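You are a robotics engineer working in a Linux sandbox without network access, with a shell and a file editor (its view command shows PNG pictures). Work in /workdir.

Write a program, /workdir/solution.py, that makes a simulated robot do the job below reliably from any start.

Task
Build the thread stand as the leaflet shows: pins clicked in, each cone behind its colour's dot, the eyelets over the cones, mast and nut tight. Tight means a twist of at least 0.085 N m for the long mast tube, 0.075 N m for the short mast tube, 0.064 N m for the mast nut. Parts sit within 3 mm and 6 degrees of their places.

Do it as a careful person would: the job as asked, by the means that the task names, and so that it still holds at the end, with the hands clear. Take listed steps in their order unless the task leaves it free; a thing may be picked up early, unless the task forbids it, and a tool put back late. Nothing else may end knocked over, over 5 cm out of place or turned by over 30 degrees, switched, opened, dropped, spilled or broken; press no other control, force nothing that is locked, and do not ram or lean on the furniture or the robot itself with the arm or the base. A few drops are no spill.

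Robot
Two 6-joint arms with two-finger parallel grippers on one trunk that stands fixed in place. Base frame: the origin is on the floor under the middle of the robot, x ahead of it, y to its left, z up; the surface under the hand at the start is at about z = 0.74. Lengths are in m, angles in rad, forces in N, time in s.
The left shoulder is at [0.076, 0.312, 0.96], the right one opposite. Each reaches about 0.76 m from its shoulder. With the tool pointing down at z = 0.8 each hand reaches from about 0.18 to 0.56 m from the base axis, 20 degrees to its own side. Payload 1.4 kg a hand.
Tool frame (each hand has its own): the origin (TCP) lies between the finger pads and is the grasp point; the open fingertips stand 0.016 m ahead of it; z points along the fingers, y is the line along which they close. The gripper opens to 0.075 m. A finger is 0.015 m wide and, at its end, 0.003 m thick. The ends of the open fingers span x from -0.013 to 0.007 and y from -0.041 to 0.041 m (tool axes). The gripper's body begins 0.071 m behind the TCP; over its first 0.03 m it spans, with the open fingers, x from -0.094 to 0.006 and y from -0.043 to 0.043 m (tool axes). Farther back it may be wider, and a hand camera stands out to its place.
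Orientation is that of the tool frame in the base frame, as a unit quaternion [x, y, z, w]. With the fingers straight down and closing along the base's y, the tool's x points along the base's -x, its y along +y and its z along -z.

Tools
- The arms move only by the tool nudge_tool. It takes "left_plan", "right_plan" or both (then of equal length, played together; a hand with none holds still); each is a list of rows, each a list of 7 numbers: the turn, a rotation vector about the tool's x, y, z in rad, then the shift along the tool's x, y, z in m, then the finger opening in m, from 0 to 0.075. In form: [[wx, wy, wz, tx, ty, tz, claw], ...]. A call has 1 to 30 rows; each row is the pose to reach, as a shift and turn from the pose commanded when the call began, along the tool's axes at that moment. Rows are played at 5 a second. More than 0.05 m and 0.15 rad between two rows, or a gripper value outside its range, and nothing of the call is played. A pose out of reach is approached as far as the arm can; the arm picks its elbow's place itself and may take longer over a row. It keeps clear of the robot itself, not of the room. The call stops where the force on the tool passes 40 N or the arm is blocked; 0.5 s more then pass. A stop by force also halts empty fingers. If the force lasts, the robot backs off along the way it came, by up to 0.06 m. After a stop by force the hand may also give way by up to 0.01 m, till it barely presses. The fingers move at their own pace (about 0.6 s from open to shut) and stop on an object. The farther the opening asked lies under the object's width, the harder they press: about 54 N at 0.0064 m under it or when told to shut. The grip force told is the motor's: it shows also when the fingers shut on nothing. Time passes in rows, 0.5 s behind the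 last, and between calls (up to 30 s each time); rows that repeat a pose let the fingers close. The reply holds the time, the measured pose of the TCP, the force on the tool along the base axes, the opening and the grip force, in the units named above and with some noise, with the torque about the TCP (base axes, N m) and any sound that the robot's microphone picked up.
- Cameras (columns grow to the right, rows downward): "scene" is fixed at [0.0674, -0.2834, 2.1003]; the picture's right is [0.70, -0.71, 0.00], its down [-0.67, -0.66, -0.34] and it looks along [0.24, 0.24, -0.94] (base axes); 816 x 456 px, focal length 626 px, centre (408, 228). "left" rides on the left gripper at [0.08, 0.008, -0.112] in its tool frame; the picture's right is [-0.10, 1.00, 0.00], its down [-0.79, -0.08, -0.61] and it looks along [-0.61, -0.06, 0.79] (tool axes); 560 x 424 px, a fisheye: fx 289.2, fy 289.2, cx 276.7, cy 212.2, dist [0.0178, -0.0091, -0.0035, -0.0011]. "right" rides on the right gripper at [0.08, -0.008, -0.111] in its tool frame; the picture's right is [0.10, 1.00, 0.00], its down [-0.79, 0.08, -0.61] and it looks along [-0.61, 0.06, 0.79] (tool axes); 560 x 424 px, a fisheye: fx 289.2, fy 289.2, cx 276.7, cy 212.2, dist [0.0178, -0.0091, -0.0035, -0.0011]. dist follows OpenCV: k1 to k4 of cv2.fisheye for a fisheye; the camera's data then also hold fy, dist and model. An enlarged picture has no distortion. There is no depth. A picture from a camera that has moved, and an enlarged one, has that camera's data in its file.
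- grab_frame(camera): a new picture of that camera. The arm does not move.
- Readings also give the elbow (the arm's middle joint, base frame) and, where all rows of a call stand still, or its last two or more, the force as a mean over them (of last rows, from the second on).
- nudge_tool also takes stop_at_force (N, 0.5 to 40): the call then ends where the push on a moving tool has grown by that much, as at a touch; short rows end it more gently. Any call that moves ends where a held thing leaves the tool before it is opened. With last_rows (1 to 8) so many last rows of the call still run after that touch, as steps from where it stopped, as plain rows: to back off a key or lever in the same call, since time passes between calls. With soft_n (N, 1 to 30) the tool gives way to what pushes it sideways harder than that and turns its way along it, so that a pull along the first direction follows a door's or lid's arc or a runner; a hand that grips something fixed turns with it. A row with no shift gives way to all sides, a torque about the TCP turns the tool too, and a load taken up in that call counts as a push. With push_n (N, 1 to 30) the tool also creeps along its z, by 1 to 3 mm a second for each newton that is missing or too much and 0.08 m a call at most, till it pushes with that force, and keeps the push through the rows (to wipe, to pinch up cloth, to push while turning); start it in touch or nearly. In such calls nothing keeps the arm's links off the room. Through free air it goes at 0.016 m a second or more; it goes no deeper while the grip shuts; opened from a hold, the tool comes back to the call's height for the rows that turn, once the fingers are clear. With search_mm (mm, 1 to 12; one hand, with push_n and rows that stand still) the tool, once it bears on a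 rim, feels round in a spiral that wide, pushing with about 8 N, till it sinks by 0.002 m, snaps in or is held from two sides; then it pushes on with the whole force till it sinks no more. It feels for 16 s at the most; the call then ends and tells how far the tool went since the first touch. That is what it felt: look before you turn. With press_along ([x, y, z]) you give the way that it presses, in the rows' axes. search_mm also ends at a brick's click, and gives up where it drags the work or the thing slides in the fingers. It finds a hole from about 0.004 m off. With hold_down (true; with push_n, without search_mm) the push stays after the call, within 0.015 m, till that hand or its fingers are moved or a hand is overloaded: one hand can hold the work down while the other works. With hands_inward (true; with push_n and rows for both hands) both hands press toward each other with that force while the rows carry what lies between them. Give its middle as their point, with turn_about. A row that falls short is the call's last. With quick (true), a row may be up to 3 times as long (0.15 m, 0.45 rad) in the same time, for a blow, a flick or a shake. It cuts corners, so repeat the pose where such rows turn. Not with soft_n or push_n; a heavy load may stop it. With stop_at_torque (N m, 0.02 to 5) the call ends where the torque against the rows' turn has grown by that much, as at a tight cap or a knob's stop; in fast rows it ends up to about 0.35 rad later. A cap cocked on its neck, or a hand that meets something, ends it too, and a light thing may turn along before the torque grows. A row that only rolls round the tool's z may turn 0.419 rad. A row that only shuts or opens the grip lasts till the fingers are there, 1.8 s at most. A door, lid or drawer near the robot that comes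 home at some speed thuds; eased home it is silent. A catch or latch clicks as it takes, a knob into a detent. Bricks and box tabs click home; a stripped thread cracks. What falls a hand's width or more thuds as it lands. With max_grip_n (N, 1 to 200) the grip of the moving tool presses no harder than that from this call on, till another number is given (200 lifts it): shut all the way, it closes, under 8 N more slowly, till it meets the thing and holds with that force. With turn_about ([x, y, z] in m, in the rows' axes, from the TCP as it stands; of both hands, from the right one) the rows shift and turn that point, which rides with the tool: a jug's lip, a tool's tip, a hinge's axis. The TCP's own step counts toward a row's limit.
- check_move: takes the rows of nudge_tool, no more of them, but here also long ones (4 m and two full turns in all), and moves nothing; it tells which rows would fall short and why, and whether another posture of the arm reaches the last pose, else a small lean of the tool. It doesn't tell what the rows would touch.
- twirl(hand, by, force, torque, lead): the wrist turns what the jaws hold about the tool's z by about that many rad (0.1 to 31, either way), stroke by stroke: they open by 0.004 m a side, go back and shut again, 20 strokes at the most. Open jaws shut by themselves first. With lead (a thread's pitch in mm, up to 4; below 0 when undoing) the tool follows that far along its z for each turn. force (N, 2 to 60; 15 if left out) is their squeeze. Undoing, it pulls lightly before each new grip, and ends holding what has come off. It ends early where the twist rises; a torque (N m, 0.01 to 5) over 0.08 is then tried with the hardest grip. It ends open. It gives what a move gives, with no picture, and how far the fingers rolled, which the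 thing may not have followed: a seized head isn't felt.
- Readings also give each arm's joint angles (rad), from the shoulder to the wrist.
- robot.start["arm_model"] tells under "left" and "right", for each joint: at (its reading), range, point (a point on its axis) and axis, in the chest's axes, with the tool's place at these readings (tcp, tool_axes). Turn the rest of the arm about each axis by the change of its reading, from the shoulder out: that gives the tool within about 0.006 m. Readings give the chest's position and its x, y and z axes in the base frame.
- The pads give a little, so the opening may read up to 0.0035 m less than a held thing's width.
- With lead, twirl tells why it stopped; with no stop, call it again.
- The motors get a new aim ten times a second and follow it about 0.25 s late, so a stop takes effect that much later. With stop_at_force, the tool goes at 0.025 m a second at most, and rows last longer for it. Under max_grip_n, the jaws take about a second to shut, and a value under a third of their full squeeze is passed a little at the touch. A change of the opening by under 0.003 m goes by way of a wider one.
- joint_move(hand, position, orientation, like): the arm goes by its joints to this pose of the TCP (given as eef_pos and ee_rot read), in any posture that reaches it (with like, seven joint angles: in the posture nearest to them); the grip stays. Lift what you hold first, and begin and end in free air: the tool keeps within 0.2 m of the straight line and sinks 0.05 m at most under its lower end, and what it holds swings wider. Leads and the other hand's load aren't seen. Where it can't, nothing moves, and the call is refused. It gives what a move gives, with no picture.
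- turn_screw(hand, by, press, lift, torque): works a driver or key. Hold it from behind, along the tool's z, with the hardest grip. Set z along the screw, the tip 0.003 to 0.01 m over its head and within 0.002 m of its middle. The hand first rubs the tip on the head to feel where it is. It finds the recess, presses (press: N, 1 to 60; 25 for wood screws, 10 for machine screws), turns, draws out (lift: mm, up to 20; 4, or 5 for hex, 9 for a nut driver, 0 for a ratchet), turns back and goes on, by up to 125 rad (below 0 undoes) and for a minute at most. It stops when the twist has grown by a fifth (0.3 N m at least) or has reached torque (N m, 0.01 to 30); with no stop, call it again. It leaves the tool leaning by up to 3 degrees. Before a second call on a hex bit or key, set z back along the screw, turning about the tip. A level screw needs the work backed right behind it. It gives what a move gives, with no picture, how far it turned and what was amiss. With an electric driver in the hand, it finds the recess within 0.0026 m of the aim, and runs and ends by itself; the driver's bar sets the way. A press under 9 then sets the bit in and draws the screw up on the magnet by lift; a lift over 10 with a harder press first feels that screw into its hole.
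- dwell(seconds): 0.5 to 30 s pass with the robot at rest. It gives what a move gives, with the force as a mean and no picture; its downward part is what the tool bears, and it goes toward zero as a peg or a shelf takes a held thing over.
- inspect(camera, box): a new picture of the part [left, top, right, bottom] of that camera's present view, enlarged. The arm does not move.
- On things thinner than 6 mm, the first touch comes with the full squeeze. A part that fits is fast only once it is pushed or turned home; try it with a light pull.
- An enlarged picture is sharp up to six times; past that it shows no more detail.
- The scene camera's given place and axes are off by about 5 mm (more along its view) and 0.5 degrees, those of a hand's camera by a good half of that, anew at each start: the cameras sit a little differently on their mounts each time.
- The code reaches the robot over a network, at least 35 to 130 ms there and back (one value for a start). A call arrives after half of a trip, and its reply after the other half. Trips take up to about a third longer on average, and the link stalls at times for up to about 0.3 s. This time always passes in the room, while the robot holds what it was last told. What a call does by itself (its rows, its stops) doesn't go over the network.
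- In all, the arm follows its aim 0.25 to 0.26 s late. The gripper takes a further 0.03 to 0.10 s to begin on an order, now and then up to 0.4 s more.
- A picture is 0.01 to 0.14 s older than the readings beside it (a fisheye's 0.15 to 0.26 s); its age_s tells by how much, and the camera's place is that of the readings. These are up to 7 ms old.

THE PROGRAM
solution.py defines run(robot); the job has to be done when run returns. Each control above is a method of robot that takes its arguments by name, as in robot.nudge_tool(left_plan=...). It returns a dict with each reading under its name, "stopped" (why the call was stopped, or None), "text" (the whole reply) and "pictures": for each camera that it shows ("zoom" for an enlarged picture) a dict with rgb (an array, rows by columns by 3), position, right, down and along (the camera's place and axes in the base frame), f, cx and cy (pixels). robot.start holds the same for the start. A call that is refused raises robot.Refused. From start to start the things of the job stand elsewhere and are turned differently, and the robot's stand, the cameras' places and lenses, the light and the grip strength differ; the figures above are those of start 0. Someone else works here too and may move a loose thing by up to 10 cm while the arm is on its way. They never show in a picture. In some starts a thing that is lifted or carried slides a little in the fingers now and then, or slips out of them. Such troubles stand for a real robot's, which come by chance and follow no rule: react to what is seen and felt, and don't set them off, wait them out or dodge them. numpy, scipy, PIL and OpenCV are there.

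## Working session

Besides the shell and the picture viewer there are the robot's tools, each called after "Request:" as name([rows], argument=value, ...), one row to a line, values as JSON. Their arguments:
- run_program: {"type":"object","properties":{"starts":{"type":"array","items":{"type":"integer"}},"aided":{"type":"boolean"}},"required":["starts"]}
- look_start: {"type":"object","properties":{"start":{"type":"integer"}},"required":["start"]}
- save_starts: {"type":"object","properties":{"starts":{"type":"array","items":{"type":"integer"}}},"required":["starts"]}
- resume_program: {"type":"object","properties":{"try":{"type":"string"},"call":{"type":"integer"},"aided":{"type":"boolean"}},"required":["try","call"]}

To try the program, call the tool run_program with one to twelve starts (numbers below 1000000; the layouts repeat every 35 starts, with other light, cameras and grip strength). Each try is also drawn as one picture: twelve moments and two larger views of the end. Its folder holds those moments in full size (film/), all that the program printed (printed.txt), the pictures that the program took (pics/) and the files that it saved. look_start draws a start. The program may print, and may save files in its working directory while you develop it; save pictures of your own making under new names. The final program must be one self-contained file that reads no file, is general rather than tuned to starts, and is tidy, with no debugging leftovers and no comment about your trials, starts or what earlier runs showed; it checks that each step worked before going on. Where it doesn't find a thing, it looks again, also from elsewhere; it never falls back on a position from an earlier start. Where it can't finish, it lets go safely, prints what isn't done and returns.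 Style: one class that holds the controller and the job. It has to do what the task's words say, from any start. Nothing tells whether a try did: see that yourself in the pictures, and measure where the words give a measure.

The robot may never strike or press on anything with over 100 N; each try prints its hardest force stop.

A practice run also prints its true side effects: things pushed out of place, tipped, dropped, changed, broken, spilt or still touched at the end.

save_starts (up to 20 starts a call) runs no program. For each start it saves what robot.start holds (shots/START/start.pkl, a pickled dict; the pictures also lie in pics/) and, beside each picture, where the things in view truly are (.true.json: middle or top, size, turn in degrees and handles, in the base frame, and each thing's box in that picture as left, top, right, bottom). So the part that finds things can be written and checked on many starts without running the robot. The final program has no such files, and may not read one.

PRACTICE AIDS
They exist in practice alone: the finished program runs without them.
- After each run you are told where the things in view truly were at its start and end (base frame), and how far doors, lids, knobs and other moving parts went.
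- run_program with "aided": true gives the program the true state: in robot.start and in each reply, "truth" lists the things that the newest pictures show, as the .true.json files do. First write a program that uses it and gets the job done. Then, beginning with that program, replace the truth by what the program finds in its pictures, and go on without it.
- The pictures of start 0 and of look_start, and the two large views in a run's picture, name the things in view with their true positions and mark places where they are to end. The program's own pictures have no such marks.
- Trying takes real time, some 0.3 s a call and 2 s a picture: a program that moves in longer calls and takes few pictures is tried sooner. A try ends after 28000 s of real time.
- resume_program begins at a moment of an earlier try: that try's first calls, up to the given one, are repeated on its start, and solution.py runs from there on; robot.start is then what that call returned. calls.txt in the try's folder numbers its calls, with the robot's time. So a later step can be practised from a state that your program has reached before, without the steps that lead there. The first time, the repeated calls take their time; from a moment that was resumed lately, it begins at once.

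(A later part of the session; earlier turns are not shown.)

```bash
cd /workdir && grep -A5 STOCK runs/021_start108/out.txt | cut -c1-120; for s in 100 108 110 113 116 118; do echo == $s; grep -v "^   \(feed\|marks\|guide\|held\|peek\)" runs/022_start$s/out.txt | tail -4 | cut -c1-200; done; echo; sed -n '1,75p' runs/022_start113/out.txt | cut -c1-150
```

```text
STOCK t 180.2 cpu 60 leaflet [[143.9, -348.0], [124.1, 91.6]]
    cone yellow [ -51.9 -265.3  -18. ] [0. 0. 1.] TRUE [-3.1  0.3  0. ] tilt 0 yaw -90
    cone green [-127.4 -190.9  -18. ] [0. 0. 1.] TRUE [-2.6  1.9  0. ] tilt 0 yaw 65
    cone red [-138.1 -265.8  -18. ] [0. 0. 1.] TRUE [-1.9  0.8  0. ] tilt 0 yaw -90
    cone blue [ -52.6 -181.3  -18. ] [0. 0. 1.] TRUE [-2.4  1.3  0. ] tilt 0 yaw -90
    holder  [-204.2  156.7   -7.5] [-0.33  0.92 -0.22] TRUE [-1.2 -2.3 -0.6] tilt 0 yaw 135
== 100
    ~~~~~~~~~^^^^^^
  File "/workdir/core.py", line 1128, in park
    raise RuntimeError('the %s hand could not get out of the way' % side)
RuntimeError: the left hand could not get out of the way
== 108
  pick right at [ -52.7 -265.   -18. ] axis [ 0. -0.  1.] fit [-2.8  2.5  0.5] 0.7 123
  shut 40.6 27.3 [ 1.2 -1.7  0.2] TRUE [ 2.  -2.4 -0.5] tilt 0 yaw -90
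  hover 0.85 0.0 heading 65
  seen right [ 6.4  2.2 -0.1] [ 3.  0. -0.] 0.68 70 TRUE [ 2.3  1.5 -0. ] tilt 0 yaw -85
== 110
    ~~~~~~~~~~~^^^^^^^^^^^^^^^^^^^^^^^^^^^^^^^^^^^^^^^^^^^^^^^^^^^^^^^^^^^^^^^^^^^^^^^^^^^^^^
  File "/workdir/core.py", line 1364, in search
    raise RuntimeError('a %s is not to be found' % kind)
RuntimeError: a holder is not to be found
== 113
    ~~~~~~~~~~~~~^^^^^^^^^^^^^^^^^^^^^^^^^^^^^^^^^^^^^^^^^^^^^^^^^^^^^^^^^^^^^^^^^^^^^^^^^^^^^^^^^^^^^^^^^^^^^^
  File "/workdir/core.py", line 1540, in set_down
    raise RuntimeError('there is no place to put down the %s' % part.kind)
RuntimeError: there is no place to put down the pin
== 116
    ~~~~~~~~~~~^^^^^^^^^^^^^^^^^^^^^^^^^^^^^^^^^^^^^^^^^^^^^^^^^^^^^^^^^^^^^^^^^^^^^^^^^^^^^^
  File "/workdir/core.py", line 1364, in search
    raise RuntimeError('a %s is not to be found' % kind)
RuntimeError: a holder is not to be found
== 118
    ~~~~~~~~~~~^^^^^^^^^^^^^^^^^^^^^^^^^^^^^^^^^^^^^^^^^^^^^^^^^^^^^^^^^^^^^^^^^^^^^^^^^^^^^^
  File "/workdir/core.py", line 1364, in search
    raise RuntimeError('a %s is not to be found' % kind)
RuntimeError: a holder is not to be found

   !! call 23 right hand out of reach, approached as far as the arm can: row 2 (row 2: the arm would meet the robot's body; short by 0.005 m and 0.035
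CHECKPOINT e0 call 44 t 79.0 cpu 10
pin t 79.0 call 44 left lean 45 1.5 
  pick left at [  7.3 228.  -16.5] axis [-0. -0.  1.] fit [-2.9 -0.4 -0.4] 0.64 103
  shut 6.4 57.9 [ 0.1 -0.4 -0.2] TRUE [3.1 0.8 1.4] tilt 1 yaw -90
  hover 0.72 0.0 heading -90
   marks left [] 
   held 1 ([-0.6, 2.2, -1.9], [0.2, -2.1], 0.64, 48) ([-0.7, 1.6, -2.3], [0.1, -3.8], 0.65, 45) TRUE [-3.9  3.1  5. ] tilt 1 yaw -141
   feed 25.0  [-0.9  3.  22.1] [ 0.5 -0.6] [1.9, -2.4, -1.3]
   feed 21.0  [-0.2  0.7 22.3] [ 0.2 -0.4] [-2.1, 1.9, -0.7]
   feed 18.0  [ 0.6 -0.6 19.4] [ 0.1 -0.3] [-0.2, 0.2, 0.7]
   feed 16.0  [ 0.2 -0.7 17.3] [ 0.  -0.3] [0.0, -0.1, 0.7]
   feed 14.0  [ 0.3  0.6 13.9] [ 0.2 -0.4] [-0.1, 1.1, 0.7]
   feed 12.0  [-0.2  0.  12.7] [ 0.2 -0.3] [-0.3, 0.1, 1.7]
   feed 10.0  [ 0.2  0.4 10.3] [ 0.1 -0.3] [-1.0, 0.1, 1.2]
   feed 8.0  [-0.7  0.2  7.8] [ 0.2 -0.4] [-0.6, 1.1, 1.2]
   peek 63 [ -0.6 -97.7  45.3] TRUE [-3.1  3.7  4.7] tilt 1 yaw -142
   feed 6.0  [-0.3 -0.2  6.3] [ 0.3 -0.4] [-0.4, 1.2, 2.4]
   feed 6.0 2 [-1.1  0.1  5.6] [ 0.7 -0.3] [-2.7, 2.0, 4.8]
   feed 4.6 3 [-2.  -0.7  4.7] [ 0.8 -0.1] [-0.8, 1.2, 8.5]
   feed 3.7 5.5 [-1.9 -0.1  3. ] [ 0.9 -0.2] [-2.1, 3.3, 12.2]
   feed 2.0 6.5 [-2.  -1.3  2.4] [1.4 0.2] [-0.6, 3.5, 15.8]
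   feed 1.4 9.0 [-2.9 -1.   0.8] [1.8 0.5] [-1.4, 2.7, 17.8]
   feed -0.2 10.0 [-3.  -1.6 -0.2] [2.5 0.9] [-1.9, 3.5, 23.0]
   feed -1.2 11.0 [-3.4 -1.  -1.2] [2.8 0.8] [-0.8, 3.1, 22.7]
   feed -2.2 13.5 [-4.5  0.6 -5.1] [3.7 0.7] [-1.5, 3.2, 24.0]
   feed -6.1 14.5 [-5.2  1.3 -9.4] [4.6 0.3] [-2.4, 2.2, 27.2]
   feed -10.4 15.5 [ -5.7   0.5 -11. ] [5.8 0.9] [-2.3, 7.2, 33.0]
   heard snap call 75
   feed -12.0 16.5 [ -4.5   1.9 -19.3] [5.7 0.3] [-2.7, 1.6, 25.9]
   peek 76 [  0.3 -95.3  18. ] TRUE [ 5.  -2.7 20. ] tilt 5 yaw -144
   feed -20.3  [ 4.2 -7.  -8.3] [4.5 2. ] [-4.3, 6.1, 15.0]
  seen left [-2.9  0.1  1.6] [0.6 3.  0. ] 0.36 105 TRUE [ 4.3 -1.5  0.5] tilt 4 yaw -144
  seen right [ 0.2 -3.6  1.1] [ 2.4  0.5 -0. ] 0.37 184 TRUE [ 4.3 -1.5  0.5] tilt 4 yaw -144
  seen right [-2.6  2.5 -3.2] [1.2 2.8 0. ] 0.31 261 TRUE [ 4.3 -1.5  0.5] tilt 4 yaw -144
   cand 0 pin None [   1. -101.   45.] 0 0.35
   cand 0 pin None [-106.  -34.   32.] 0 0.29
   cand 0 pin None [-106.  -68.   29.] 0 0.25
   cand 0 pin None [ -67. -163.   28.] 0 0.23
   cand 1 pin None [ -67. -163.   29.] 0 0.21
   cand 2 pin None [-235.  172.   19.] 0 0.51
pin t 241.6 call 136 left lean 45 1.4 
  pick left at [  7.3 180.  -16.5] axis [-0. -0.  1.] fit [-2.1 -1.8 -0.4] 0.56 103
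  shut 6.4 58.2 [0.7 0.6 0.2] TRUE [2.2 1.  1.4] tilt 0 yaw -91
  hover 0.72 0.0 heading -90
   marks left [] 
   held 1 ([-0.4, 1.4, 1.1], [0.7, -0.8], 0.48, 44) ([-0.3, 2.4, -2.0], [0.4, -2.8], 0.61, 46) TRUE [-4.6  3.9  1.2] tilt 1 yaw -141
   feed 25.0  [-1.7  1.2 23.2] [ 0.3 -0.5] [1.1, -1.3, 0.6]
   feed 21.0  [-1.3  1.5 22.4] [ 0.3 -0.5] [-1.1, 1.3, 0.1]
   feed 18.0  [-2.  -0.3 19.3] [ 0.6 -0.3] [-3.5, 2.3, 1.6]
   feed 16.0  [-1.2 -1.1 16.9] [ 0.6 -0.1] [-2.8, 1.9, 1.7]
   feed 14.0  [-1.6 -1.2 14.7] [ 0.8 -0.1] [-2.4, 2.6, 2.1]
   feed 12.0  [-1.4 -0.6 12.7] [ 1. -0.] [-3.0, 1.8, 2.9]
   feed 10.0  [-1.4 -1.1 10.6] [1.2 0.2] [-4.1, 2.7, 1.8]
   feed 8.0  [-1.6 -0.7 10.2] [1.4 0.3] [-2.4, 1.6, 4.4]
   peek 157 [ -0.4 -97.9  47.7] TRUE [-5.3  2.9  5.3] tilt 3 yaw -142
   feed 6.0  [-1.7 -1.5  9.2] [1.8 0.7] [-4.2, 2.4, 4.1]
   feed 6.0  [-2.   0.7  5.9] [2.3 0.4] [-1.1, 0.8, 3.3]
   feed 6.0 2 [-2.5  1.1  5.1] [2.4 0.3] [-1.6, 0.7, 8.0]
   feed 4.1 3 [-2.5  1.6  3.9] [2.9 0. ] [-4.4, 3.6, 8.2]
   feed 2.9 4 [-3.2  1.3  2.9] [ 3.3 -0.2] [-4.6, 4.2, 12.5]
   feed 1.9 6.5 [-3.9  0.7  1.7] [4.3 0.2] [-3.9, 4.9, 18.4]
   feed 0.7 7.5 [-4.1 -1.1  0.7] [4.7 0.5] [-4.4, 5.4, 19.6]
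   feed -0.3 10.0 [-4.6 -1.  -0.2] [5.4 0.8] [-3.9, 5.1, 25.0]
   feed -1.2 12.5 [-7.2  0.7 -4.4] [6.3 0.4] [-4.6, 3.6, 25.4]
   feed -5.4 13.5 [-8.5  0.7 -8.9] [7.9 0.3] [-5.1, 3.8, 27.0]
   feed -9.9 14.5 [ -8.9  -2.4 -10.2] [9.2 1.2] [-6.4, 4.7, 33.3]
   feed -11.2 15.5 [ -9.5  -2.6 -10.6] [10.5  1.6] [-6.9, 5.5, 33.7]
   feed -11.6 18.0 [-10.1  -2.1 -11.7] [11.6  1.9] [-8.5, 3.4, 35.2]
   feed -12.7 19.0 [ -9.5  -1.9 -12.2] [12.8  2.2] [-9.2, 3.0, 35.9]
   peek 173 [  1.3 -97.5  24. ] TRUE [13.  -7.5 13. ] tilt 19 yaw -143
   feed -13.2  [ 1.2 -8.1  1.6] [11.5  3.5] [-8.8, 2.7, 15.5]
  hover 0.71 0.0 heading -90
   marks left [] 
   held 1 ([-1.1, 4.1, -1.1], [1.6, -1.7], 0.64, 51) ([-0.6, 9.5, 1.4], [1.0, -11.1], 0.63, 50) TRUE [-3.7  0.8  4.7] tilt 8 yaw -143
```

```bash
cd /workdir; ls; wc -l src/*.py dev.py an.py fake.py dry.py; cat build.sh; cat solution.py
```

```text
__pycache__
an.py
build.sh
cam.py
core.py
dev.py
dry.py
exp.py
fake.py
k1.py
kin.py
marks.py
mont.py
old_m_class.py
pics
runs
shots
solution.py
src
start0
tab.py
tile.py
v1.py
v2.py
   211 src/a_geom.py
   111 src/b_marks.py
   261 src/c_shapes.py
   232 src/d_finding.py
    66 src/e_kit.py
   497 src/m_class.py
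    91 src/n_plan.py
   337 src/o_job.py
    69 dev.py
    58 an.py
    43 fake.py
    50 dry.py
  2026 total
#!/bin/bash
cd /workdir; cat src/[a-z]_*.py > core.py
import sys; sys.path.insert(0,'/workdir')
from dev import *
def job(b):
    b.cheat_stock(); b.checkpoint('e0'); b.PEEK=True
    for k,e in enumerate(ERRANDS[2:10]):
        HANDLING['pin']=handling([(50,0),(65,0),(80,0)] if k%2==0 else [(80,0)], 8, 30, 200, 0.5, rests=[(0, 0)])
        if k>=4: b.PEEK=False
        b.fit_part(e)
    for e in ERRANDS[10:14]: b.fit_part(e)
def run(robot): session(robot,job)
```

```bash
cd /workdir; cat src/a_geom.py src/b_marks.py
```

```text
"""Builds the thread stand with two soft arms and their hand cameras.

Everything is worked out in the frame of the stand's base plate: the origin is the middle of
the row of holes, on the plate's top; x points away from the dots and z up.
"""
import functools
import itertools
from types import SimpleNamespace as Record

import cv2
import numpy as np
from scipy.optimize import least_squares
from scipy.ndimage import gaussian_filter1d
from scipy.spatial import ConvexHull
from scipy.spatial.distance import cdist
from scipy.spatial.transform import Rotation

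SIDES = ('left', 'right')
OTHER = {'left': 'right', 'right': 'left'}
SIGN = {'left': 1, 'right': -1}
UP = np.array([0.0, 0.0, 1.0])
DEG = np.pi / 180
OPEN = 0.075


# ---------------------------------------------------------------- poses

def unit(v):
    v = np.asarray(v, float)
    return v / (np.linalg.norm(v, axis=-1, keepdims=True) + 1e-12)


def spin(vector):
    return Rotation.from_rotvec(vector).as_matrix()


def spin_of(matrix):
    return Rotation.from_matrix(matrix).as_rotvec()


def about(axis, angle):
    """Rotation matrices about coordinate axis 0, 1 or 2, for any array of angles."""
    angle = np.asarray(angle, float)
    i, j = (axis + 1) % 3, (axis + 2) % 3
    out = np.zeros(angle.shape + (3, 3))
    out[..., axis, axis] = 1
    out[..., i, i] = out[..., j, j] = np.cos(angle)
    out[..., j, i] = np.sin(angle)
    out[..., i, j] = -out[..., j, i]
    return out


def pose(place=(0, 0, 0), turn=np.eye(3)):
    place, turn = np.asarray(place, float), np.asarray(turn, float)
    out = np.zeros(np.broadcast_shapes(place.shape[:-1], turn.shape[:-2]) + (4, 4))
    out[..., :3, :3], out[..., :3, 3], out[..., 3, 3] = turn, place, 1
    return out


def inverse(frame):
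    turn = np.swapaxes(frame[..., :3, :3], -1, -2)
    return pose(-(turn @ frame[..., :3, 3:])[..., 0], turn)


def carry(frame, points):
    """Points given in a frame (or in a stack of frames), in that frame's parent."""
    points = np.asarray(points, float)
    if points.ndim == 1:
        return frame[..., :3, :3] @ points + frame[..., :3, 3]
    return points @ np.swapaxes(frame[..., :3, :3], -1, -2) + frame[..., None, :3, 3]


def shifted(frame, by):
    return pose(frame[..., :3, 3] + by, frame[..., :3, :3])


def swung(frame, centre, angle):
    """A frame turned about the vertical through a point."""
    turn = about(2, angle)
    return pose(centre - turn @ centre, turn) @ frame


def leaning(heading, lean):
    """Tool orientation: fingers down, then leaned toward a heading; they close level."""
    return about(2, heading) @ about(1, np.pi - np.asarray(lean))


def apart(a, b):
    """Distance and angle between two poses."""
    return (np.linalg.norm(a[..., :3, 3] - b[..., :3, 3], axis=-1),
            np.linalg.norm(spin_of(np.swapaxes(a[..., :3, :3], -1, -2) @ b[..., :3, :3]), axis=-1))


def between(a, b, shares):
    shares = np.asarray(shares, float)[:, None]
    turn = spin_of(b[:3, :3] @ a[:3, :3].T)
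    return pose(a[:3, 3] + shares * (b[:3, 3] - a[:3, 3]), spin(shares * turn) @ a[:3, :3])


# ---------------------------------------------------------------- the arm's links

def links_of(start, side):
    """Link lengths and joint limits, from the arm model put into its zero posture."""
    model, joints = start['arm_model'][side], [0, 1, 3, 4, 5, 6]
    at, limits, points, axes = (np.array(model[k], float)[joints] for k in ('at', 'range', 'point', 'axis'))
    zero = np.array([0, 0, 0, 0, np.pi / 2, 0])
    frame, where, ways = pose(start['chest position'], np.array(start['chest axes']).T), [], []
    for point, axis, angle in zip(points, unit(axes), zero - at):
        where.append(carry(frame, point))
        ways.append(frame[:3, :3] @ axis)
        turn = spin(axis * angle)
        frame = frame @ pose(point - turn @ point, turn)
    signs = np.sign([way[k] for way, k in zip(ways, (2, 1, 1, 1, 0, 2))])
    wrist = np.array([where[5][0], where[5][1], where[4][2]])
    flat = np.array([1, 0, 1])
    return Record(foot=np.array([*where[0][:2], where[1][2]]), shoulder=where[1][0] - where[0][0],
                  upper=(where[2] - where[1]) * flat, fore=(where[3] - where[2]) * flat,
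                  neck=(wrist - where[3]) * flat, hand=carry(frame, model['tcp']) - wrist,
                  limits=np.sort((limits - zero[:, None]) * signs[:, None], axis=1))


def forward(links, q, joints=False):
    """Tool poses for joint angles; with joints, also shoulder, elbow and both wrist points."""
    q = np.asarray(q, float)
    plane, pitch = about(2, q[..., 0]), np.cumsum(q[..., 1:4], axis=-1)
    chain = [links.foot + plane[..., 0] * links.shoulder]
    for k, link in enumerate((links.upper, links.fore, links.neck)):
        turn = plane @ about(1, pitch[..., k])
        chain.append(chain[-1] + turn @ link)
    turn = turn @ about(0, q[..., 4]) @ about(2, q[..., 5])
    tool = pose(chain[-1] + turn @ links.hand, turn)
    return (tool, np.stack(chain, axis=-2)) if joints else tool


def backward(links, tool):
    """Joint angles for tool poses, and the room left to the nearest limit (negative: out of reach)."""
    wrist = tool[..., :3, 3] - tool[..., :3, :3] @ links.hand - links.foot
    heading = np.arctan2(wrist[..., 1], wrist[..., 0])
    local = about(2, -heading) @ tool[..., :3, :3]
    pitch = np.arctan2(local[..., 0, 2], local[..., 2, 2]) % (2 * np.pi)
    wag = np.arcsin(np.clip(-local[..., 1, 2], -1, 1))
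    roll = np.arctan2(local[..., 1, 0], local[..., 1, 1])
    neck = about(1, pitch) @ links.neck
    out = np.hypot(wrist[..., 0], wrist[..., 1]) - links.shoulder - neck[..., 0]
    rise = wrist[..., 2] - neck[..., 2]
    a, b, span = np.linalg.norm(links.upper), np.linalg.norm(links.fore), np.hypot(out, rise)
    bend = np.arccos(np.clip((span ** 2 - a * a - b * b) / (2 * a * b), -1, 1))
    lift = np.arctan2(out, rise) - np.arctan2(b * np.sin(bend), a + b * np.cos(bend))
    upper, fore = (np.arctan2(link[0], link[2]) for link in (links.upper, links.fore))
    shoulder, elbow = lift - upper, bend - fore + upper
    q = np.stack([heading, shoulder, elbow, pitch - shoulder - elbow, wag, roll], axis=-1)
    room = np.minimum(q - links.limits[:, 0], links.limits[:, 1] - q).min(axis=-1)
    room = np.minimum(room, np.where(span < a + b, bend - 0.25, -0.25 + 5 * (a + b - span)))
    return q, np.minimum(room, 3 * (np.hypot(wrist[..., 0], wrist[..., 1]) - 0.1))


# ---------------------------------------------------------------- cameras

def to_pixels(view, local):
    """Pixels of points given in the camera's own axes."""
    if view.bend is None:
        return local[..., :2] / np.maximum(local[..., 2:], 1e-4) * view.f + view.centre
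    off = np.hypot(local[..., 0], local[..., 1]) + 1e-12
    angle = np.minimum(np.arctan2(off, local[..., 2]), 1.45)
    return local[..., :2] * (angle * np.polyval(view.bend, angle ** 2) / off * view.f)[..., None] + view.centre


def project(view, points):
    return to_pixels(view, (np.asarray(points) - view.pose[:3, 3]) @ view.pose[:3, :3])


def local_rays(view, pixels):
    flat = (np.asarray(pixels, float) - view.centre) / view.f
    if view.bend is None:
        return unit(np.concatenate([flat, np.ones_like(flat[..., :1])], axis=-1))
    off = angle = np.linalg.norm(flat, axis=-1, keepdims=True) + 1e-12
    for _ in range(6):
        angle = off / np.polyval(view.bend, angle ** 2)
    return np.concatenate([flat * np.sin(angle) / off, np.cos(angle)], axis=-1)


def rays(view, pixels):
    return local_rays(view, pixels) @ view.pose[:3, :3].T


def on_level(view, pixels, height):
    way = rays(view, pixels)
    return view.pose[:3, 3] + way * (height - view.pose[2, 3]) / np.minimum(way[..., 2:], -1e-3)


def in_picture(view, pixels, margin=3):
    size = np.array(view.rgb.shape[1::-1])
    inside = ((pixels > margin) & (pixels < size - 1 - margin)).all(axis=-1)
    return inside if view.bend is None else inside & (np.linalg.norm(pixels - view.centre, axis=-1) < view.f - margin)


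def sample(image, pixels):
    """An image's values at a two-dimensional array of pixels."""
    pixels = np.asarray(pixels, np.float32)
    if pixels.size == 0:
        return np.zeros(pixels.shape[:2] + image.shape[2:], np.float32)
    return np.float32(cv2.remap(image, pixels[..., 0], pixels[..., 1], cv2.INTER_LINEAR, borderMode=cv2.BORDER_REPLICATE))


def view_of(picture):
    axes = np.array([picture['right'], picture['down'], picture['along']], float).T
    bend = np.r_[np.asarray(picture['dist'])[::-1], 1] if picture.get('model') == 'fisheye' else None
    return Record(rgb=np.array(picture['rgb'], np.uint8), f=float(picture['f']), bend=bend, maps={},
                  centre=np.array([picture['cx'], picture['cy']], float) - 0.5,
                  told=pose(picture['position'], Rotation.from_matrix(axes).as_matrix()))
def mm(v): return np.round(np.asarray(v) * 1000, 1)  #DBG


# ---------------------------------------------------------------- the base plate's marks

COLOURS = ('yellow', 'green', 'red', 'blue')
HOLES = np.array([[0.0, 0.065 * k, 0.0] for k in (1.5, 0.5, -0.5, -1.5)])
MARKS = np.vstack([HOLES - [0.036, 0, 0], HOLES])
MARK_KINDS = COLOURS + ('hole',) * 4
MARK_RADII = (0.006,) * 4 + (0.004,) * 4


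def colour_name(share):
    """Names a spot by its red, green and blue as shares of the white around it."""
    red, green, blue = share
    if max(share) - min(share) < 0.1:
        return 'hole'
    if red > max(0.7, blue + 0.2) and green > blue + 0.15:
        return 'yellow'
    if red > max(green + 0.1, blue):
        return 'red'
    if blue > max(green, red + 0.1):
        return 'blue'
    return 'green' if green > red else 'hole'


def spots(rgb, size):
    """Spots up to size pixels wide on plain white: middle, colour name, area and roundness."""
    rgb = np.float32(rgb)
    pale = cv2.GaussianBlur(rgb.min(axis=2), (0, 0), 0.6)
    ground = cv2.morphologyEx(pale, cv2.MORPH_CLOSE, np.ones((size, size), np.uint8))
    count, labels, boxes, _ = cv2.connectedComponentsWithStats(((pale < 0.72 * ground) & (ground > 70)).astype(np.uint8))
    found = []
    for label, (x, y, w, h, area) in enumerate(boxes[1:count], 1):
        rim = 4 + min(w, h) // 9
        if area < max(4, 0.4 * w * h) or min(x, y, pale.shape[1] - x - w, pale.shape[0] - y - h) < rim:
            continue
        window = np.s_[y - rim:y + h + rim, x - rim:x + w + rim]
        inside, patch = labels[window] == label, rgb[window]
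        away = cv2.distanceTransform((~inside).astype(np.uint8), cv2.DIST_L2, 3)
        ring = patch[(away > rim / 2 - 0.1) & (away < rim - 0.5)]
        white = np.median(ring, axis=0)
        if white.min() < max(70, 0.7 * white.max()) or np.percentile(ring.min(axis=1), 10) < 0.8 * white.min():
            continue
        dark = np.maximum(1 - (patch / white).min(axis=2), 1e-3)
        core = inside & (dark >= np.percentile(dark[inside], 50))
        weight = np.clip((dark / np.median(dark[core]) - 0.2) / 0.6, 0, 1) * (away < rim / 2)
        grid = np.mgrid[window][::-1].reshape(2, -1)
        widths = np.linalg.eigvalsh(np.cov(grid, aweights=weight.ravel()))
        found.append(Record(at=grid @ weight.ravel() / weight.sum(), area=weight.sum(),
                            kind=colour_name(np.median(patch[core] / white, axis=0)),
                            round=np.sqrt(max(widths[0], 0) / widths[1])))
    return found


def plate_in(view, height):
    """The plate's pose in a view's frame, from the pattern of its marks alone; None if not there."""
    found = spots(view.rgb, 41)
    if len(found) < 6:
        return None
    places = on_level(view, np.array([s.at for s in found]), height)[:, :2] @ [1, 1j]
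    marks, alike = MARKS[:, :2] @ [1, 1j], np.array([[s.kind == kind for s in found] for kind in MARK_KINDS])
    best, answer = 4.5, None
    for a, b in itertools.combinations(range(4), 2):
        for i, j in itertools.product(np.flatnonzero(alike[a]), np.flatnonzero(alike[b])):
            scale = (places[j] - places[i]) / (marks[b] - marks[a])
            origin = places[i] - scale * marks[a]
            miss = (np.abs((origin + scale * marks)[:, None] - places) + ~alike).min(axis=1)
            score = np.clip(1.2 - miss / 0.012, 0, 1).sum()
            if 0.8 < abs(scale) < 1.25 and score > best:
                best, answer = score, pose([origin.real, origin.imag, height], about(2, np.angle(scale)))
    return answer


def match_marks(view):
    """Pairs marks with spots where the camera's pose may be off by several degrees."""
    found = spots(view.rgb, 41)
    if len(found) < 5:
        return [], None
    pixels = np.array([s.at for s in found])
    seen, due = rays(view, pixels), unit(MARKS - view.pose[:3, 3])
    alike = np.array([[s.kind == kind for s in found] for kind in MARK_KINDS])
    best, answer = 3.5, ([], None)
    for (a, i), (b, j) in itertools.combinations(np.argwhere(alike & (due @ seen.T > np.cos(0.15))), 2):
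        if a == b or i == j:
            continue
        turn = Rotation.align_vectors(due[[a, b]], seen[[i, j]])[0]
        miss = np.linalg.norm(due[:, None] - turn.apply(seen), axis=2) + ~alike
        score = np.clip(1 - miss.min(axis=1) / 0.04, 0, 1).sum()
        if score > best and turn.magnitude() < 0.16:
            hits = np.flatnonzero(miss.min(axis=1) < 0.03)
            best, answer = score, (list(hits), pixels[miss[hits].argmin(axis=1)])
    return answer


def measure_marks(view, wanted):
    """The pixels of those wanted marks that show whole near where they are due."""
    step, half = 0.0004, 40
    grid = np.pad((np.mgrid[:2 * half + 1, :2 * half + 1][::-1].transpose(1, 2, 0) - half) * step, ((0, 0), (0, 0), (0, 1)))
    hits, pixels = [], []
    for k in wanted:
        sight = MARKS[k] - view.pose[:3, 3]
        size = 2 * MARK_RADII[k] * view.f * -sight[2] / (sight @ sight)
        if size < 2.5 or not in_picture(view, project(view, MARKS[k] + grid[20:61:40, 20:61:40])).all():
            continue
        for spot in spots(sample(view.rgb, project(view, MARKS[k] + grid)), 51):
            off = np.r_[(spot.at - half) * step, 0]
            share = spot.area * step ** 2 / (np.pi * MARK_RADII[k] ** 2)
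            if spot.kind == MARK_KINDS[k] and 0.75 < share < 1.4 and spot.round > 0.8 and np.linalg.norm(off) < 0.007:
                hits.append(k)
                pixels.append(project(view, MARKS[k] + off))
    return hits, np.array(pixels)
```

```bash
cd /workdir; cat src/c_shapes.py
```

```text
# ---------------------------------------------------------------- shapes (given in mm, kept in m)

def turned(profile, at=(0, 0)):
    """A convex piece turned about z from (height, radius) pairs: its corners, finely and coarsely."""
    def corners(count, swell):
        angles = np.arange(count) * 2 * np.pi / count
        return np.array([[at[0] + swell * r * np.cos(a), at[1] + swell * r * np.sin(a), z] for z, r in profile for a in angles])
    ends = (profile[0], profile[-1])
    fine, slope = corners(40, 1.0), (ends[1][1] - ends[0][1]) / (ends[1][0] - ends[0][0])
    bulge = max(r - ends[0][1] - slope * (z - ends[0][0]) for z, r in profile)
    profile = [(z, r + bulge) for z, r in ends]
    return fine, corners(12, 1.02)


def block(xs, ys, zs):
    return (np.array(list(itertools.product(xs, ys, zs)), float),) * 2


def faces_of(corners):
    """The planes that bound a convex piece, always fourteen of them."""
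    planes = ConvexHull(np.asarray(corners, float) / 1000).equations
    return np.resize(planes[np.unique(planes.round(4) + 0.0, axis=0, return_index=True)[1]], (14, 4))


def shape_of(*pieces, **more):
    """A shape's solid pieces, and points along its edges with the two faces that meet there."""
    edges = []
    for number, (corners, _) in enumerate(pieces):
        hull = ConvexHull(corners / 1000)
        for a, neighbours in enumerate(hull.neighbors):
            for b in neighbours[neighbours > a]:
                one, two = hull.equations[[a, b], :3]
                if one @ two < 0.9999:
                    start, end = hull.points[np.intersect1d(hull.simplices[a], hull.simplices[b])]
                    count = max(1, round(np.linalg.norm(end - start) / 0.002))
                    edges += [[*start + (end - start) * (k + 0.5) / count, *unit(end - start), *one, *two, number,
                               np.linalg.norm(end - start) / count] for k in range(count)]
    edges, corners = np.array(edges), np.vstack([piece[0] for piece in pieces]) / 1000
    cloud = edges[np.unique(np.rint(edges[:, :3] / 0.006), axis=0, return_index=True)[1], :3]
    return Record(cloud=cloud, points=edges[:, :3], along=edges[:, 3:6], faces=(edges[:, 6:9], edges[:, 9:12]), piece=edges[:, 12].astype(int),
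                  lengths=edges[:, 13], solids=np.array([faces_of(piece[1]) for piece in pieces]), corners=corners,
                  pieces=[piece[1] / 1000 for piece in pieces],
                  middle=(corners.min(axis=0) + corners.max(axis=0)) / 2, height=corners[:, 2].max(), **more)


def round_hull(*profile):
    """What a round part's silhouette is made from: its two widest rings, and how much it tapers."""
    (low, wide), (high, narrow) = profile
    rings = [(1.017 * r * np.cos(a), 1.017 * r * np.sin(a), z) for z, r in profile for a in np.arange(12) * np.pi / 6]
    return {'hull': np.array(rings) / 1000, 'taper': np.arctan2(wide - narrow, high - low)}


EYELETS = HOLES + [-0.045, 0, 0.007]
SHAPES = {
    'stud': shape_of(turned([(0, 5), (13, 5), (14, 4)]), shade=0),
    'rest': shape_of(turned([(0, 11), (16, 11)]), shade=0),
    'long tube': shape_of(turned([(0, 8.4), (115, 8.4)]), turned([(115, 3.8), (125.7, 3.8), (127, 2.8)]),
                          shade=0, shaft=(0.115, 0.0084), taper=0.0),
    'short tube': shape_of(turned([(0, 7), (80, 7)]), turned([(80, 2.8), (102.7, 2.8), (104, 2)]),
                           shade=0, shaft=(0.08, 0.007), taper=0.0),
    'pin': shape_of(turned([(0, 2.8), (1.2, 4), (11, 4)]), turned([(11, 7.5), (14, 7.5)]), turned([(14, 4), (95.2, 4), (97, 2.2)]),
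                    shade=0, shaft=(0.095, 0.004), taper=0.043),
    'holder': shape_of(turned([(0, 19), (2, 19), (33, 14.6), (34, 13.6)]), shade=1, bores=(0.0045, 0.0045), **round_hull((0, 19), (34, 14.4))),
    'cone': shape_of(turned([(0, 22), (6, 22)]), turned([(6, 25), (9, 26), (87, 18.5), (90, 16.5)]),
                     turned([(90, 12), (100, 11)]), shade=0, bores=(0.0195, 0.009), **round_hull((7, 26), (88, 18))),
    'nut': shape_of(turned([(0, 10), (2, 12), (13, 12), (14, 11)]), shade=1, bores=(0.003, 0.003), **round_hull((0.5, 11.8), (13.7, 11.8))),
    'arm': shape_of(turned([(0, 9), (14, 9)]), block((-6, 6), (-108, -6), (3, 11)), block((-6, 6), (6, 108), (3, 11)),
                    *(turned([(5.5, 6), (8.5, 6)], at) for at in EYELETS[:, :2] * 1000), shade=0),
}
STUD = np.array([0.045, 0.0, 0.0])


def solids_at(solids, frame):
    normals = solids[..., :3] @ frame[:3, :3].T
    return np.concatenate([normals, solids[..., 3:] - normals @ frame[:3, 3:]], axis=-1)


def outside(solids, points):
    """How far points lie outside the nearest of some solids (negative: inside)."""
    heights = solids[..., :3] @ points.reshape(-1, 3).T + solids[..., 3:]
    return heights.max(axis=1).min(axis=0).reshape(points.shape[:-1])


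BOARD, TABLE = -0.018, -0.029
BENCH = shape_of(block((-190, 110), (-320, 320), (-29, -18)), block((-48, 58), (-136, 136), (-18, 0)))
GROUND = np.vstack([BENCH.solids, [faces_of(block((-900, 900), (-900, 900), (-200, -29))[0])]])
WALL = faces_of(block((-900, 900), (630, 900), (-200, 900))[0])
ANY_LEAFLET = np.array([(x + z / 2, y, z) for x in (150, 500) for y in (-330, 320) for z in (-29, 260)])
LEAFLET = np.array([(x, y, z) for x, z in ((-5, 0), (152, 260), (200, 260), (200, 0)) for y in (-220, 220)], float)
UNSEEN = faces_of(block((-240, 200), (-600, 600), (-200, 113))[0])
TRUNK = faces_of(block((-300, 157), (-450, 450), (770, 862))[0])


def ground_at(places):
    """The height of the plate, the board or the table under some places."""
    x, y = np.asarray(places)[..., 0], np.abs(np.asarray(places)[..., 1])
    return np.where((np.abs(x - 0.005) < 0.053) & (y < 0.136), 0, np.where((np.abs(x + 0.04) < 0.15) & (y < 0.32), BOARD, TABLE))


def table_cells(step, middle=(0, 0), radius=1.0):
    """A grid of places on the ground, over the part of the table that the hands work on."""
    places = np.mgrid[-0.23:0.171:step, -0.44:0.481:step].reshape(2, -1).T
    places = places[np.linalg.norm(places - middle[:2], axis=1) < radius]
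    return np.c_[places, ground_at(places)]


def wedge(*sections):
    """The corners of a piece of a finger, from sections given as (z, back edge, thickness)."""
    return np.array([(x, y, z) for z, back, thick in sections for x in (7, back) for y in (0, thick)], float)


FINGER = [wedge((16, -7, 3.5), (-15, -30, 10)), wedge((-15, -30, 10), (-35, -64, 28)), wedge((-35, -64, 28), (-45, -92, 30), (-56, -92, 30))]
BODY = [block(*spans)[0] for spans in (((-94, 7), (-48, 48), (-55, -90)), ((-74, -14), (-30, 30), (-90, -200)),
                                       ((-14, 70), (-12, 12), (-112, -135)), ((66, 100), (-22, 22), (-104, -140)))]
FINGERTIPS = shape_of(*[((wedge((17, -6.4, 2.3), (-14, -29.5, 8.2)).clip(None, [6, 99, 99]) + [-1, 38.5, 0]) * [1, sign, 1],) * 2
                        for sign in (1, -1)], shade=1)
FINGERTIPS.lengths[FINGERTIPS.points[:, 2] < -0.0135] = 0


HAND_BALLS = np.array([(0, 0, -5, 45), (-20, 22, -55, 40), (-20, -22, -55, 40), (-65, 22, -60, 40), (-65, -22, -60, 40),
                       (-44, 0, -120, 35), (-44, 0, -160, 35), (20, 0, -123, 20), (50, 0, -123, 20), (83, 0, -122, 25)]) / 1000


@functools.lru_cache(maxsize=None)
def gripper_at(gap_mm):
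    pieces = [(piece + [0, gap_mm / 2, 0]) * [1, sign, 1] for piece in FINGER for sign in (1, -1)] + BODY
    return Record(solids=np.array([faces_of(piece) for piece in pieces]), corners=np.vstack(pieces) / 1000)


def gripper(gap):
    """The fingers and the gripper's body in the tool's frame, as solids and as their corners."""
    return gripper_at(int(round(gap * 1000)))


def blocked(solids, eye, points, swell, through=1.0):
    """Which solids stand between the eye and each point (through above 1: also behind it)."""
    start = solids[..., :3] @ eye + solids[..., 3] - swell
    rate = np.einsum('skd,nd->nsk', solids[..., :3], points - eye)
    cross = -start / np.where(np.abs(rate) < 1e-9, 1e-9, rate)
    enter = np.where(rate <= -1e-9, cross, 0).max(axis=2)
    return enter < np.minimum(np.where(rate > -1e-9, cross, through).min(axis=2), through)


def unhidden(lens, camera, solids):
    """A mask of the pixels that see past some solids."""
    height, width = lens.rgb.shape[:2]
    pixels = np.mgrid[1.5:height:4, 1.5:width:4][::-1].transpose(1, 2, 0)
    hidden = blocked(solids, camera[:3, 3], carry(camera, local_rays(lens, pixels.reshape(-1, 2))), 0.003).any(axis=1)
    mask = in_picture(lens, pixels, 5) & ~hidden.reshape(pixels.shape[:2])
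    return cv2.resize(np.float32(mask), (width, height), interpolation=cv2.INTER_NEAREST)


# ---------------------------------------------------------------- fitting outlines to pictures

def outline(shape, frame, view, screens):
    """A shape's outline where the view shows it: points, pixels, and the outward direction there."""
    eye = carry(inverse(frame), view.pose[:3, 3])
    sight = eye - shape.points
    keep = np.flatnonzero(((sight * shape.faces[0]).sum(axis=1) > 0) != ((sight * shape.faces[1]).sum(axis=1) > 0))
    own = blocked(shape.solids, eye, shape.points[keep], 0.0003, 3.0)
    own[np.arange(len(keep)), shape.piece[keep]] = False
    keep = keep[~own.any(axis=1)]
    points = carry(frame, shape.points[keep])
    pixels = project(view, points)
    along = project(view, points + 0.001 * shape.along[keep] @ frame[:3, :3].T) - pixels
    outward = project(view, points + 0.001 * (shape.faces[0] + shape.faces[1])[keep] @ frame[:3, :3].T) - pixels
    normals = unit(along[:, ::-1] * [1, -1])
    normals *= np.sign((normals * outward).sum(axis=1, keepdims=True))
    scale = view.f / np.linalg.norm(sight[keep], axis=1)
    weights = np.minimum(np.linalg.norm(along, axis=1) * shape.lengths[keep] * 1000 / np.maximum(3, 0.002 * scale), 1)
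    shown = in_picture(view, pixels, 6) & ((points - view.pose[:3, 3]) @ view.pose[:3, 2] > 0.02)
    if hasattr(view, 'free'):
        shown &= sample(view.free, pixels[None])[0] > 0.99
    if len(screens) and shown.any():
        shown[shown] = ~blocked(screens, view.pose[:3, 3], points[shown], 0.0012, 0.985).any(axis=1)
    return Record(points=points[shown], pixels=pixels[shown], normals=normals[shown], weights=weights[shown], scale=scale[shown])


def edge_strength(view, pixels, normals, reach, shade):
    """How much of an edge lies at each half pixel along the normals, from 0 to 1.
    With shade 1 only edges that grow brighter outward count."""
    offsets = np.arange(-2 * reach - 2, 2 * reach + 3) / 2
    line = pixels[:, None] + normals[:, None] * offsets[:, None]
    side = normals[:, None, ::-1] * [1, -1]
    strip = np.log(sum(sample(view.rgb, line + k * side) for k in (-1, 0, 1)) / 3 + 25)
    slope = gaussian_filter1d(strip, 1.6 if view.bend is not None else 2.4, axis=1, order=1, mode='nearest')[:, 2:-2] * 2
    size = np.sqrt((slope ** 2).mean(axis=2) + 3 * slope.var(axis=2))
    if shade:
        size *= slope.mean(axis=2) * shade > 0
    ridge = np.maximum(size - gaussian_filter1d(size, 3, axis=1, mode='nearest'), 0)
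    return ridge / (0.008 + cv2.dilate(ridge, np.ones((1, 9), np.uint8))) * np.tanh(size / (0.12 if shade else 0.05)) ** 0.5


def best_shift(strength, slopes, weights, search):
    """The parameters (in units of their spreads) that lay most outline points on edges.
    slopes tells by how many pixels each of them moves each point along its normal."""
    rows, half = np.arange(len(strength)), strength.shape[1] // 2
    offsets = (np.arange(strength.shape[1]) - half) / 2
    count, starts = slopes.shape[1], np.zeros((1, slopes.shape[1]))
    if search:
        spread = np.linalg.norm(slopes, axis=1).mean()
        wide = cv2.dilate(strength, np.ones((1, 2 * int(1 + spread / 4) + 1), np.uint8))
        tries = np.random.default_rng(0).normal(size=(3000, count)) * np.linspace(0.2, 1.3, 3000)[:, None]
        cells = np.clip(np.rint(2 * tries @ slopes.T).astype(int) + half, 0, 2 * half)
        order = np.argsort(0.5 * (tries ** 2).sum(axis=1) - wide[rows, cells] @ weights)
        for shift in tries[order[:60]]:
            if len(starts) < 7 and np.abs((starts - shift) @ slopes.T).mean(axis=1).min() > 1 + spread / 6:
                starts = np.vstack([starts, shift])
    best = None
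    for shift in starts:
        for width in (3, 2, 1.5, 1, 1, 0.8, 0.8) if search else (1.5, 1, 1, 0.8, 0.8, 0.8):
            due = slopes @ shift
            pull = strength * np.exp(-0.5 * ((offsets - due[:, None]) / width) ** 2)
            mass = pull.sum(axis=1) + 1e-9
            trust = weights * mass / (mass + 0.7)
            grip = slopes.T @ (slopes * trust[:, None]) / width ** 2 + np.eye(count)
            target = due + 1.4 * (pull @ offsets / mass - due)
            shift = np.linalg.solve(grip, slopes.T @ (trust * target) / width ** 2)
        hits = (strength * (np.abs(offsets - (slopes @ shift)[:, None]) < 0.8)).max(axis=1)
        score = hits @ weights - 0.5 * shift @ shift
        if best is None or score > best.score:
            best = Record(shift=shift, score=score, share=hits @ weights / weights.sum(), grip=grip)
    return best


def fit_shape(shape, frame, sights, moves):
    """Fits a shape's pose to views. sights holds (view, solids that may hide it); moves holds the ways
    the pose may be off, each a shift and a turn about the shape's middle of a likely size.
    Gives the pose, the share of the outline that lies on edges, and how much outline was seen."""
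    moves = np.array(moves, float)
    best = Record(frame=frame, share=0.0, seen=0.0, score=0.0)
    for search in (True, False):
        middle, parts = carry(frame, shape.middle), []
        for view, screens in sights:
            line = outline(shape, frame, view, screens)
            if line.weights.sum() > 3:
                moved = line.points + 0.01 * (moves[:, None, :3] + np.cross(moves[:, None, 3:], line.points - middle))
                line.slopes = (100 * (project(view, moved) - line.pixels) * line.normals).sum(axis=2).T
                parts.append((view, line))
        if not parts:
            return best
        slopes = np.vstack([np.c_[line.slopes, np.outer(line.scale * (0.0005 if shape.shade else 0.0002), np.eye(len(parts))[k])]
                            for k, (_, line) in enumerate(parts)])
        reach = int(np.clip(2.5 * np.linalg.norm(slopes, axis=1).max(), 6, 70)) if search else 6
        strength = np.vstack([edge_strength(view, line.pixels, line.normals, reach, shape.shade) for view, line in parts])
        weights = np.concatenate([line.weights for _, line in parts])
        best = best_shift(strength, slopes, weights, search)
        step = best.shift[:len(moves)] @ moves
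        frame = pose(middle + step[:3], spin(step[3:])) @ pose(-middle) @ frame
        best.frame, best.seen = frame, weights.sum()
    return best


def slides(*sizes):
    return [[*np.eye(3)[k] * size, 0, 0, 0] for k, size in enumerate(sizes) if size]


def tilts(*sizes):
    return [[0, 0, 0, *np.eye(3)[k] * size] for k, size in enumerate(sizes) if size]
```

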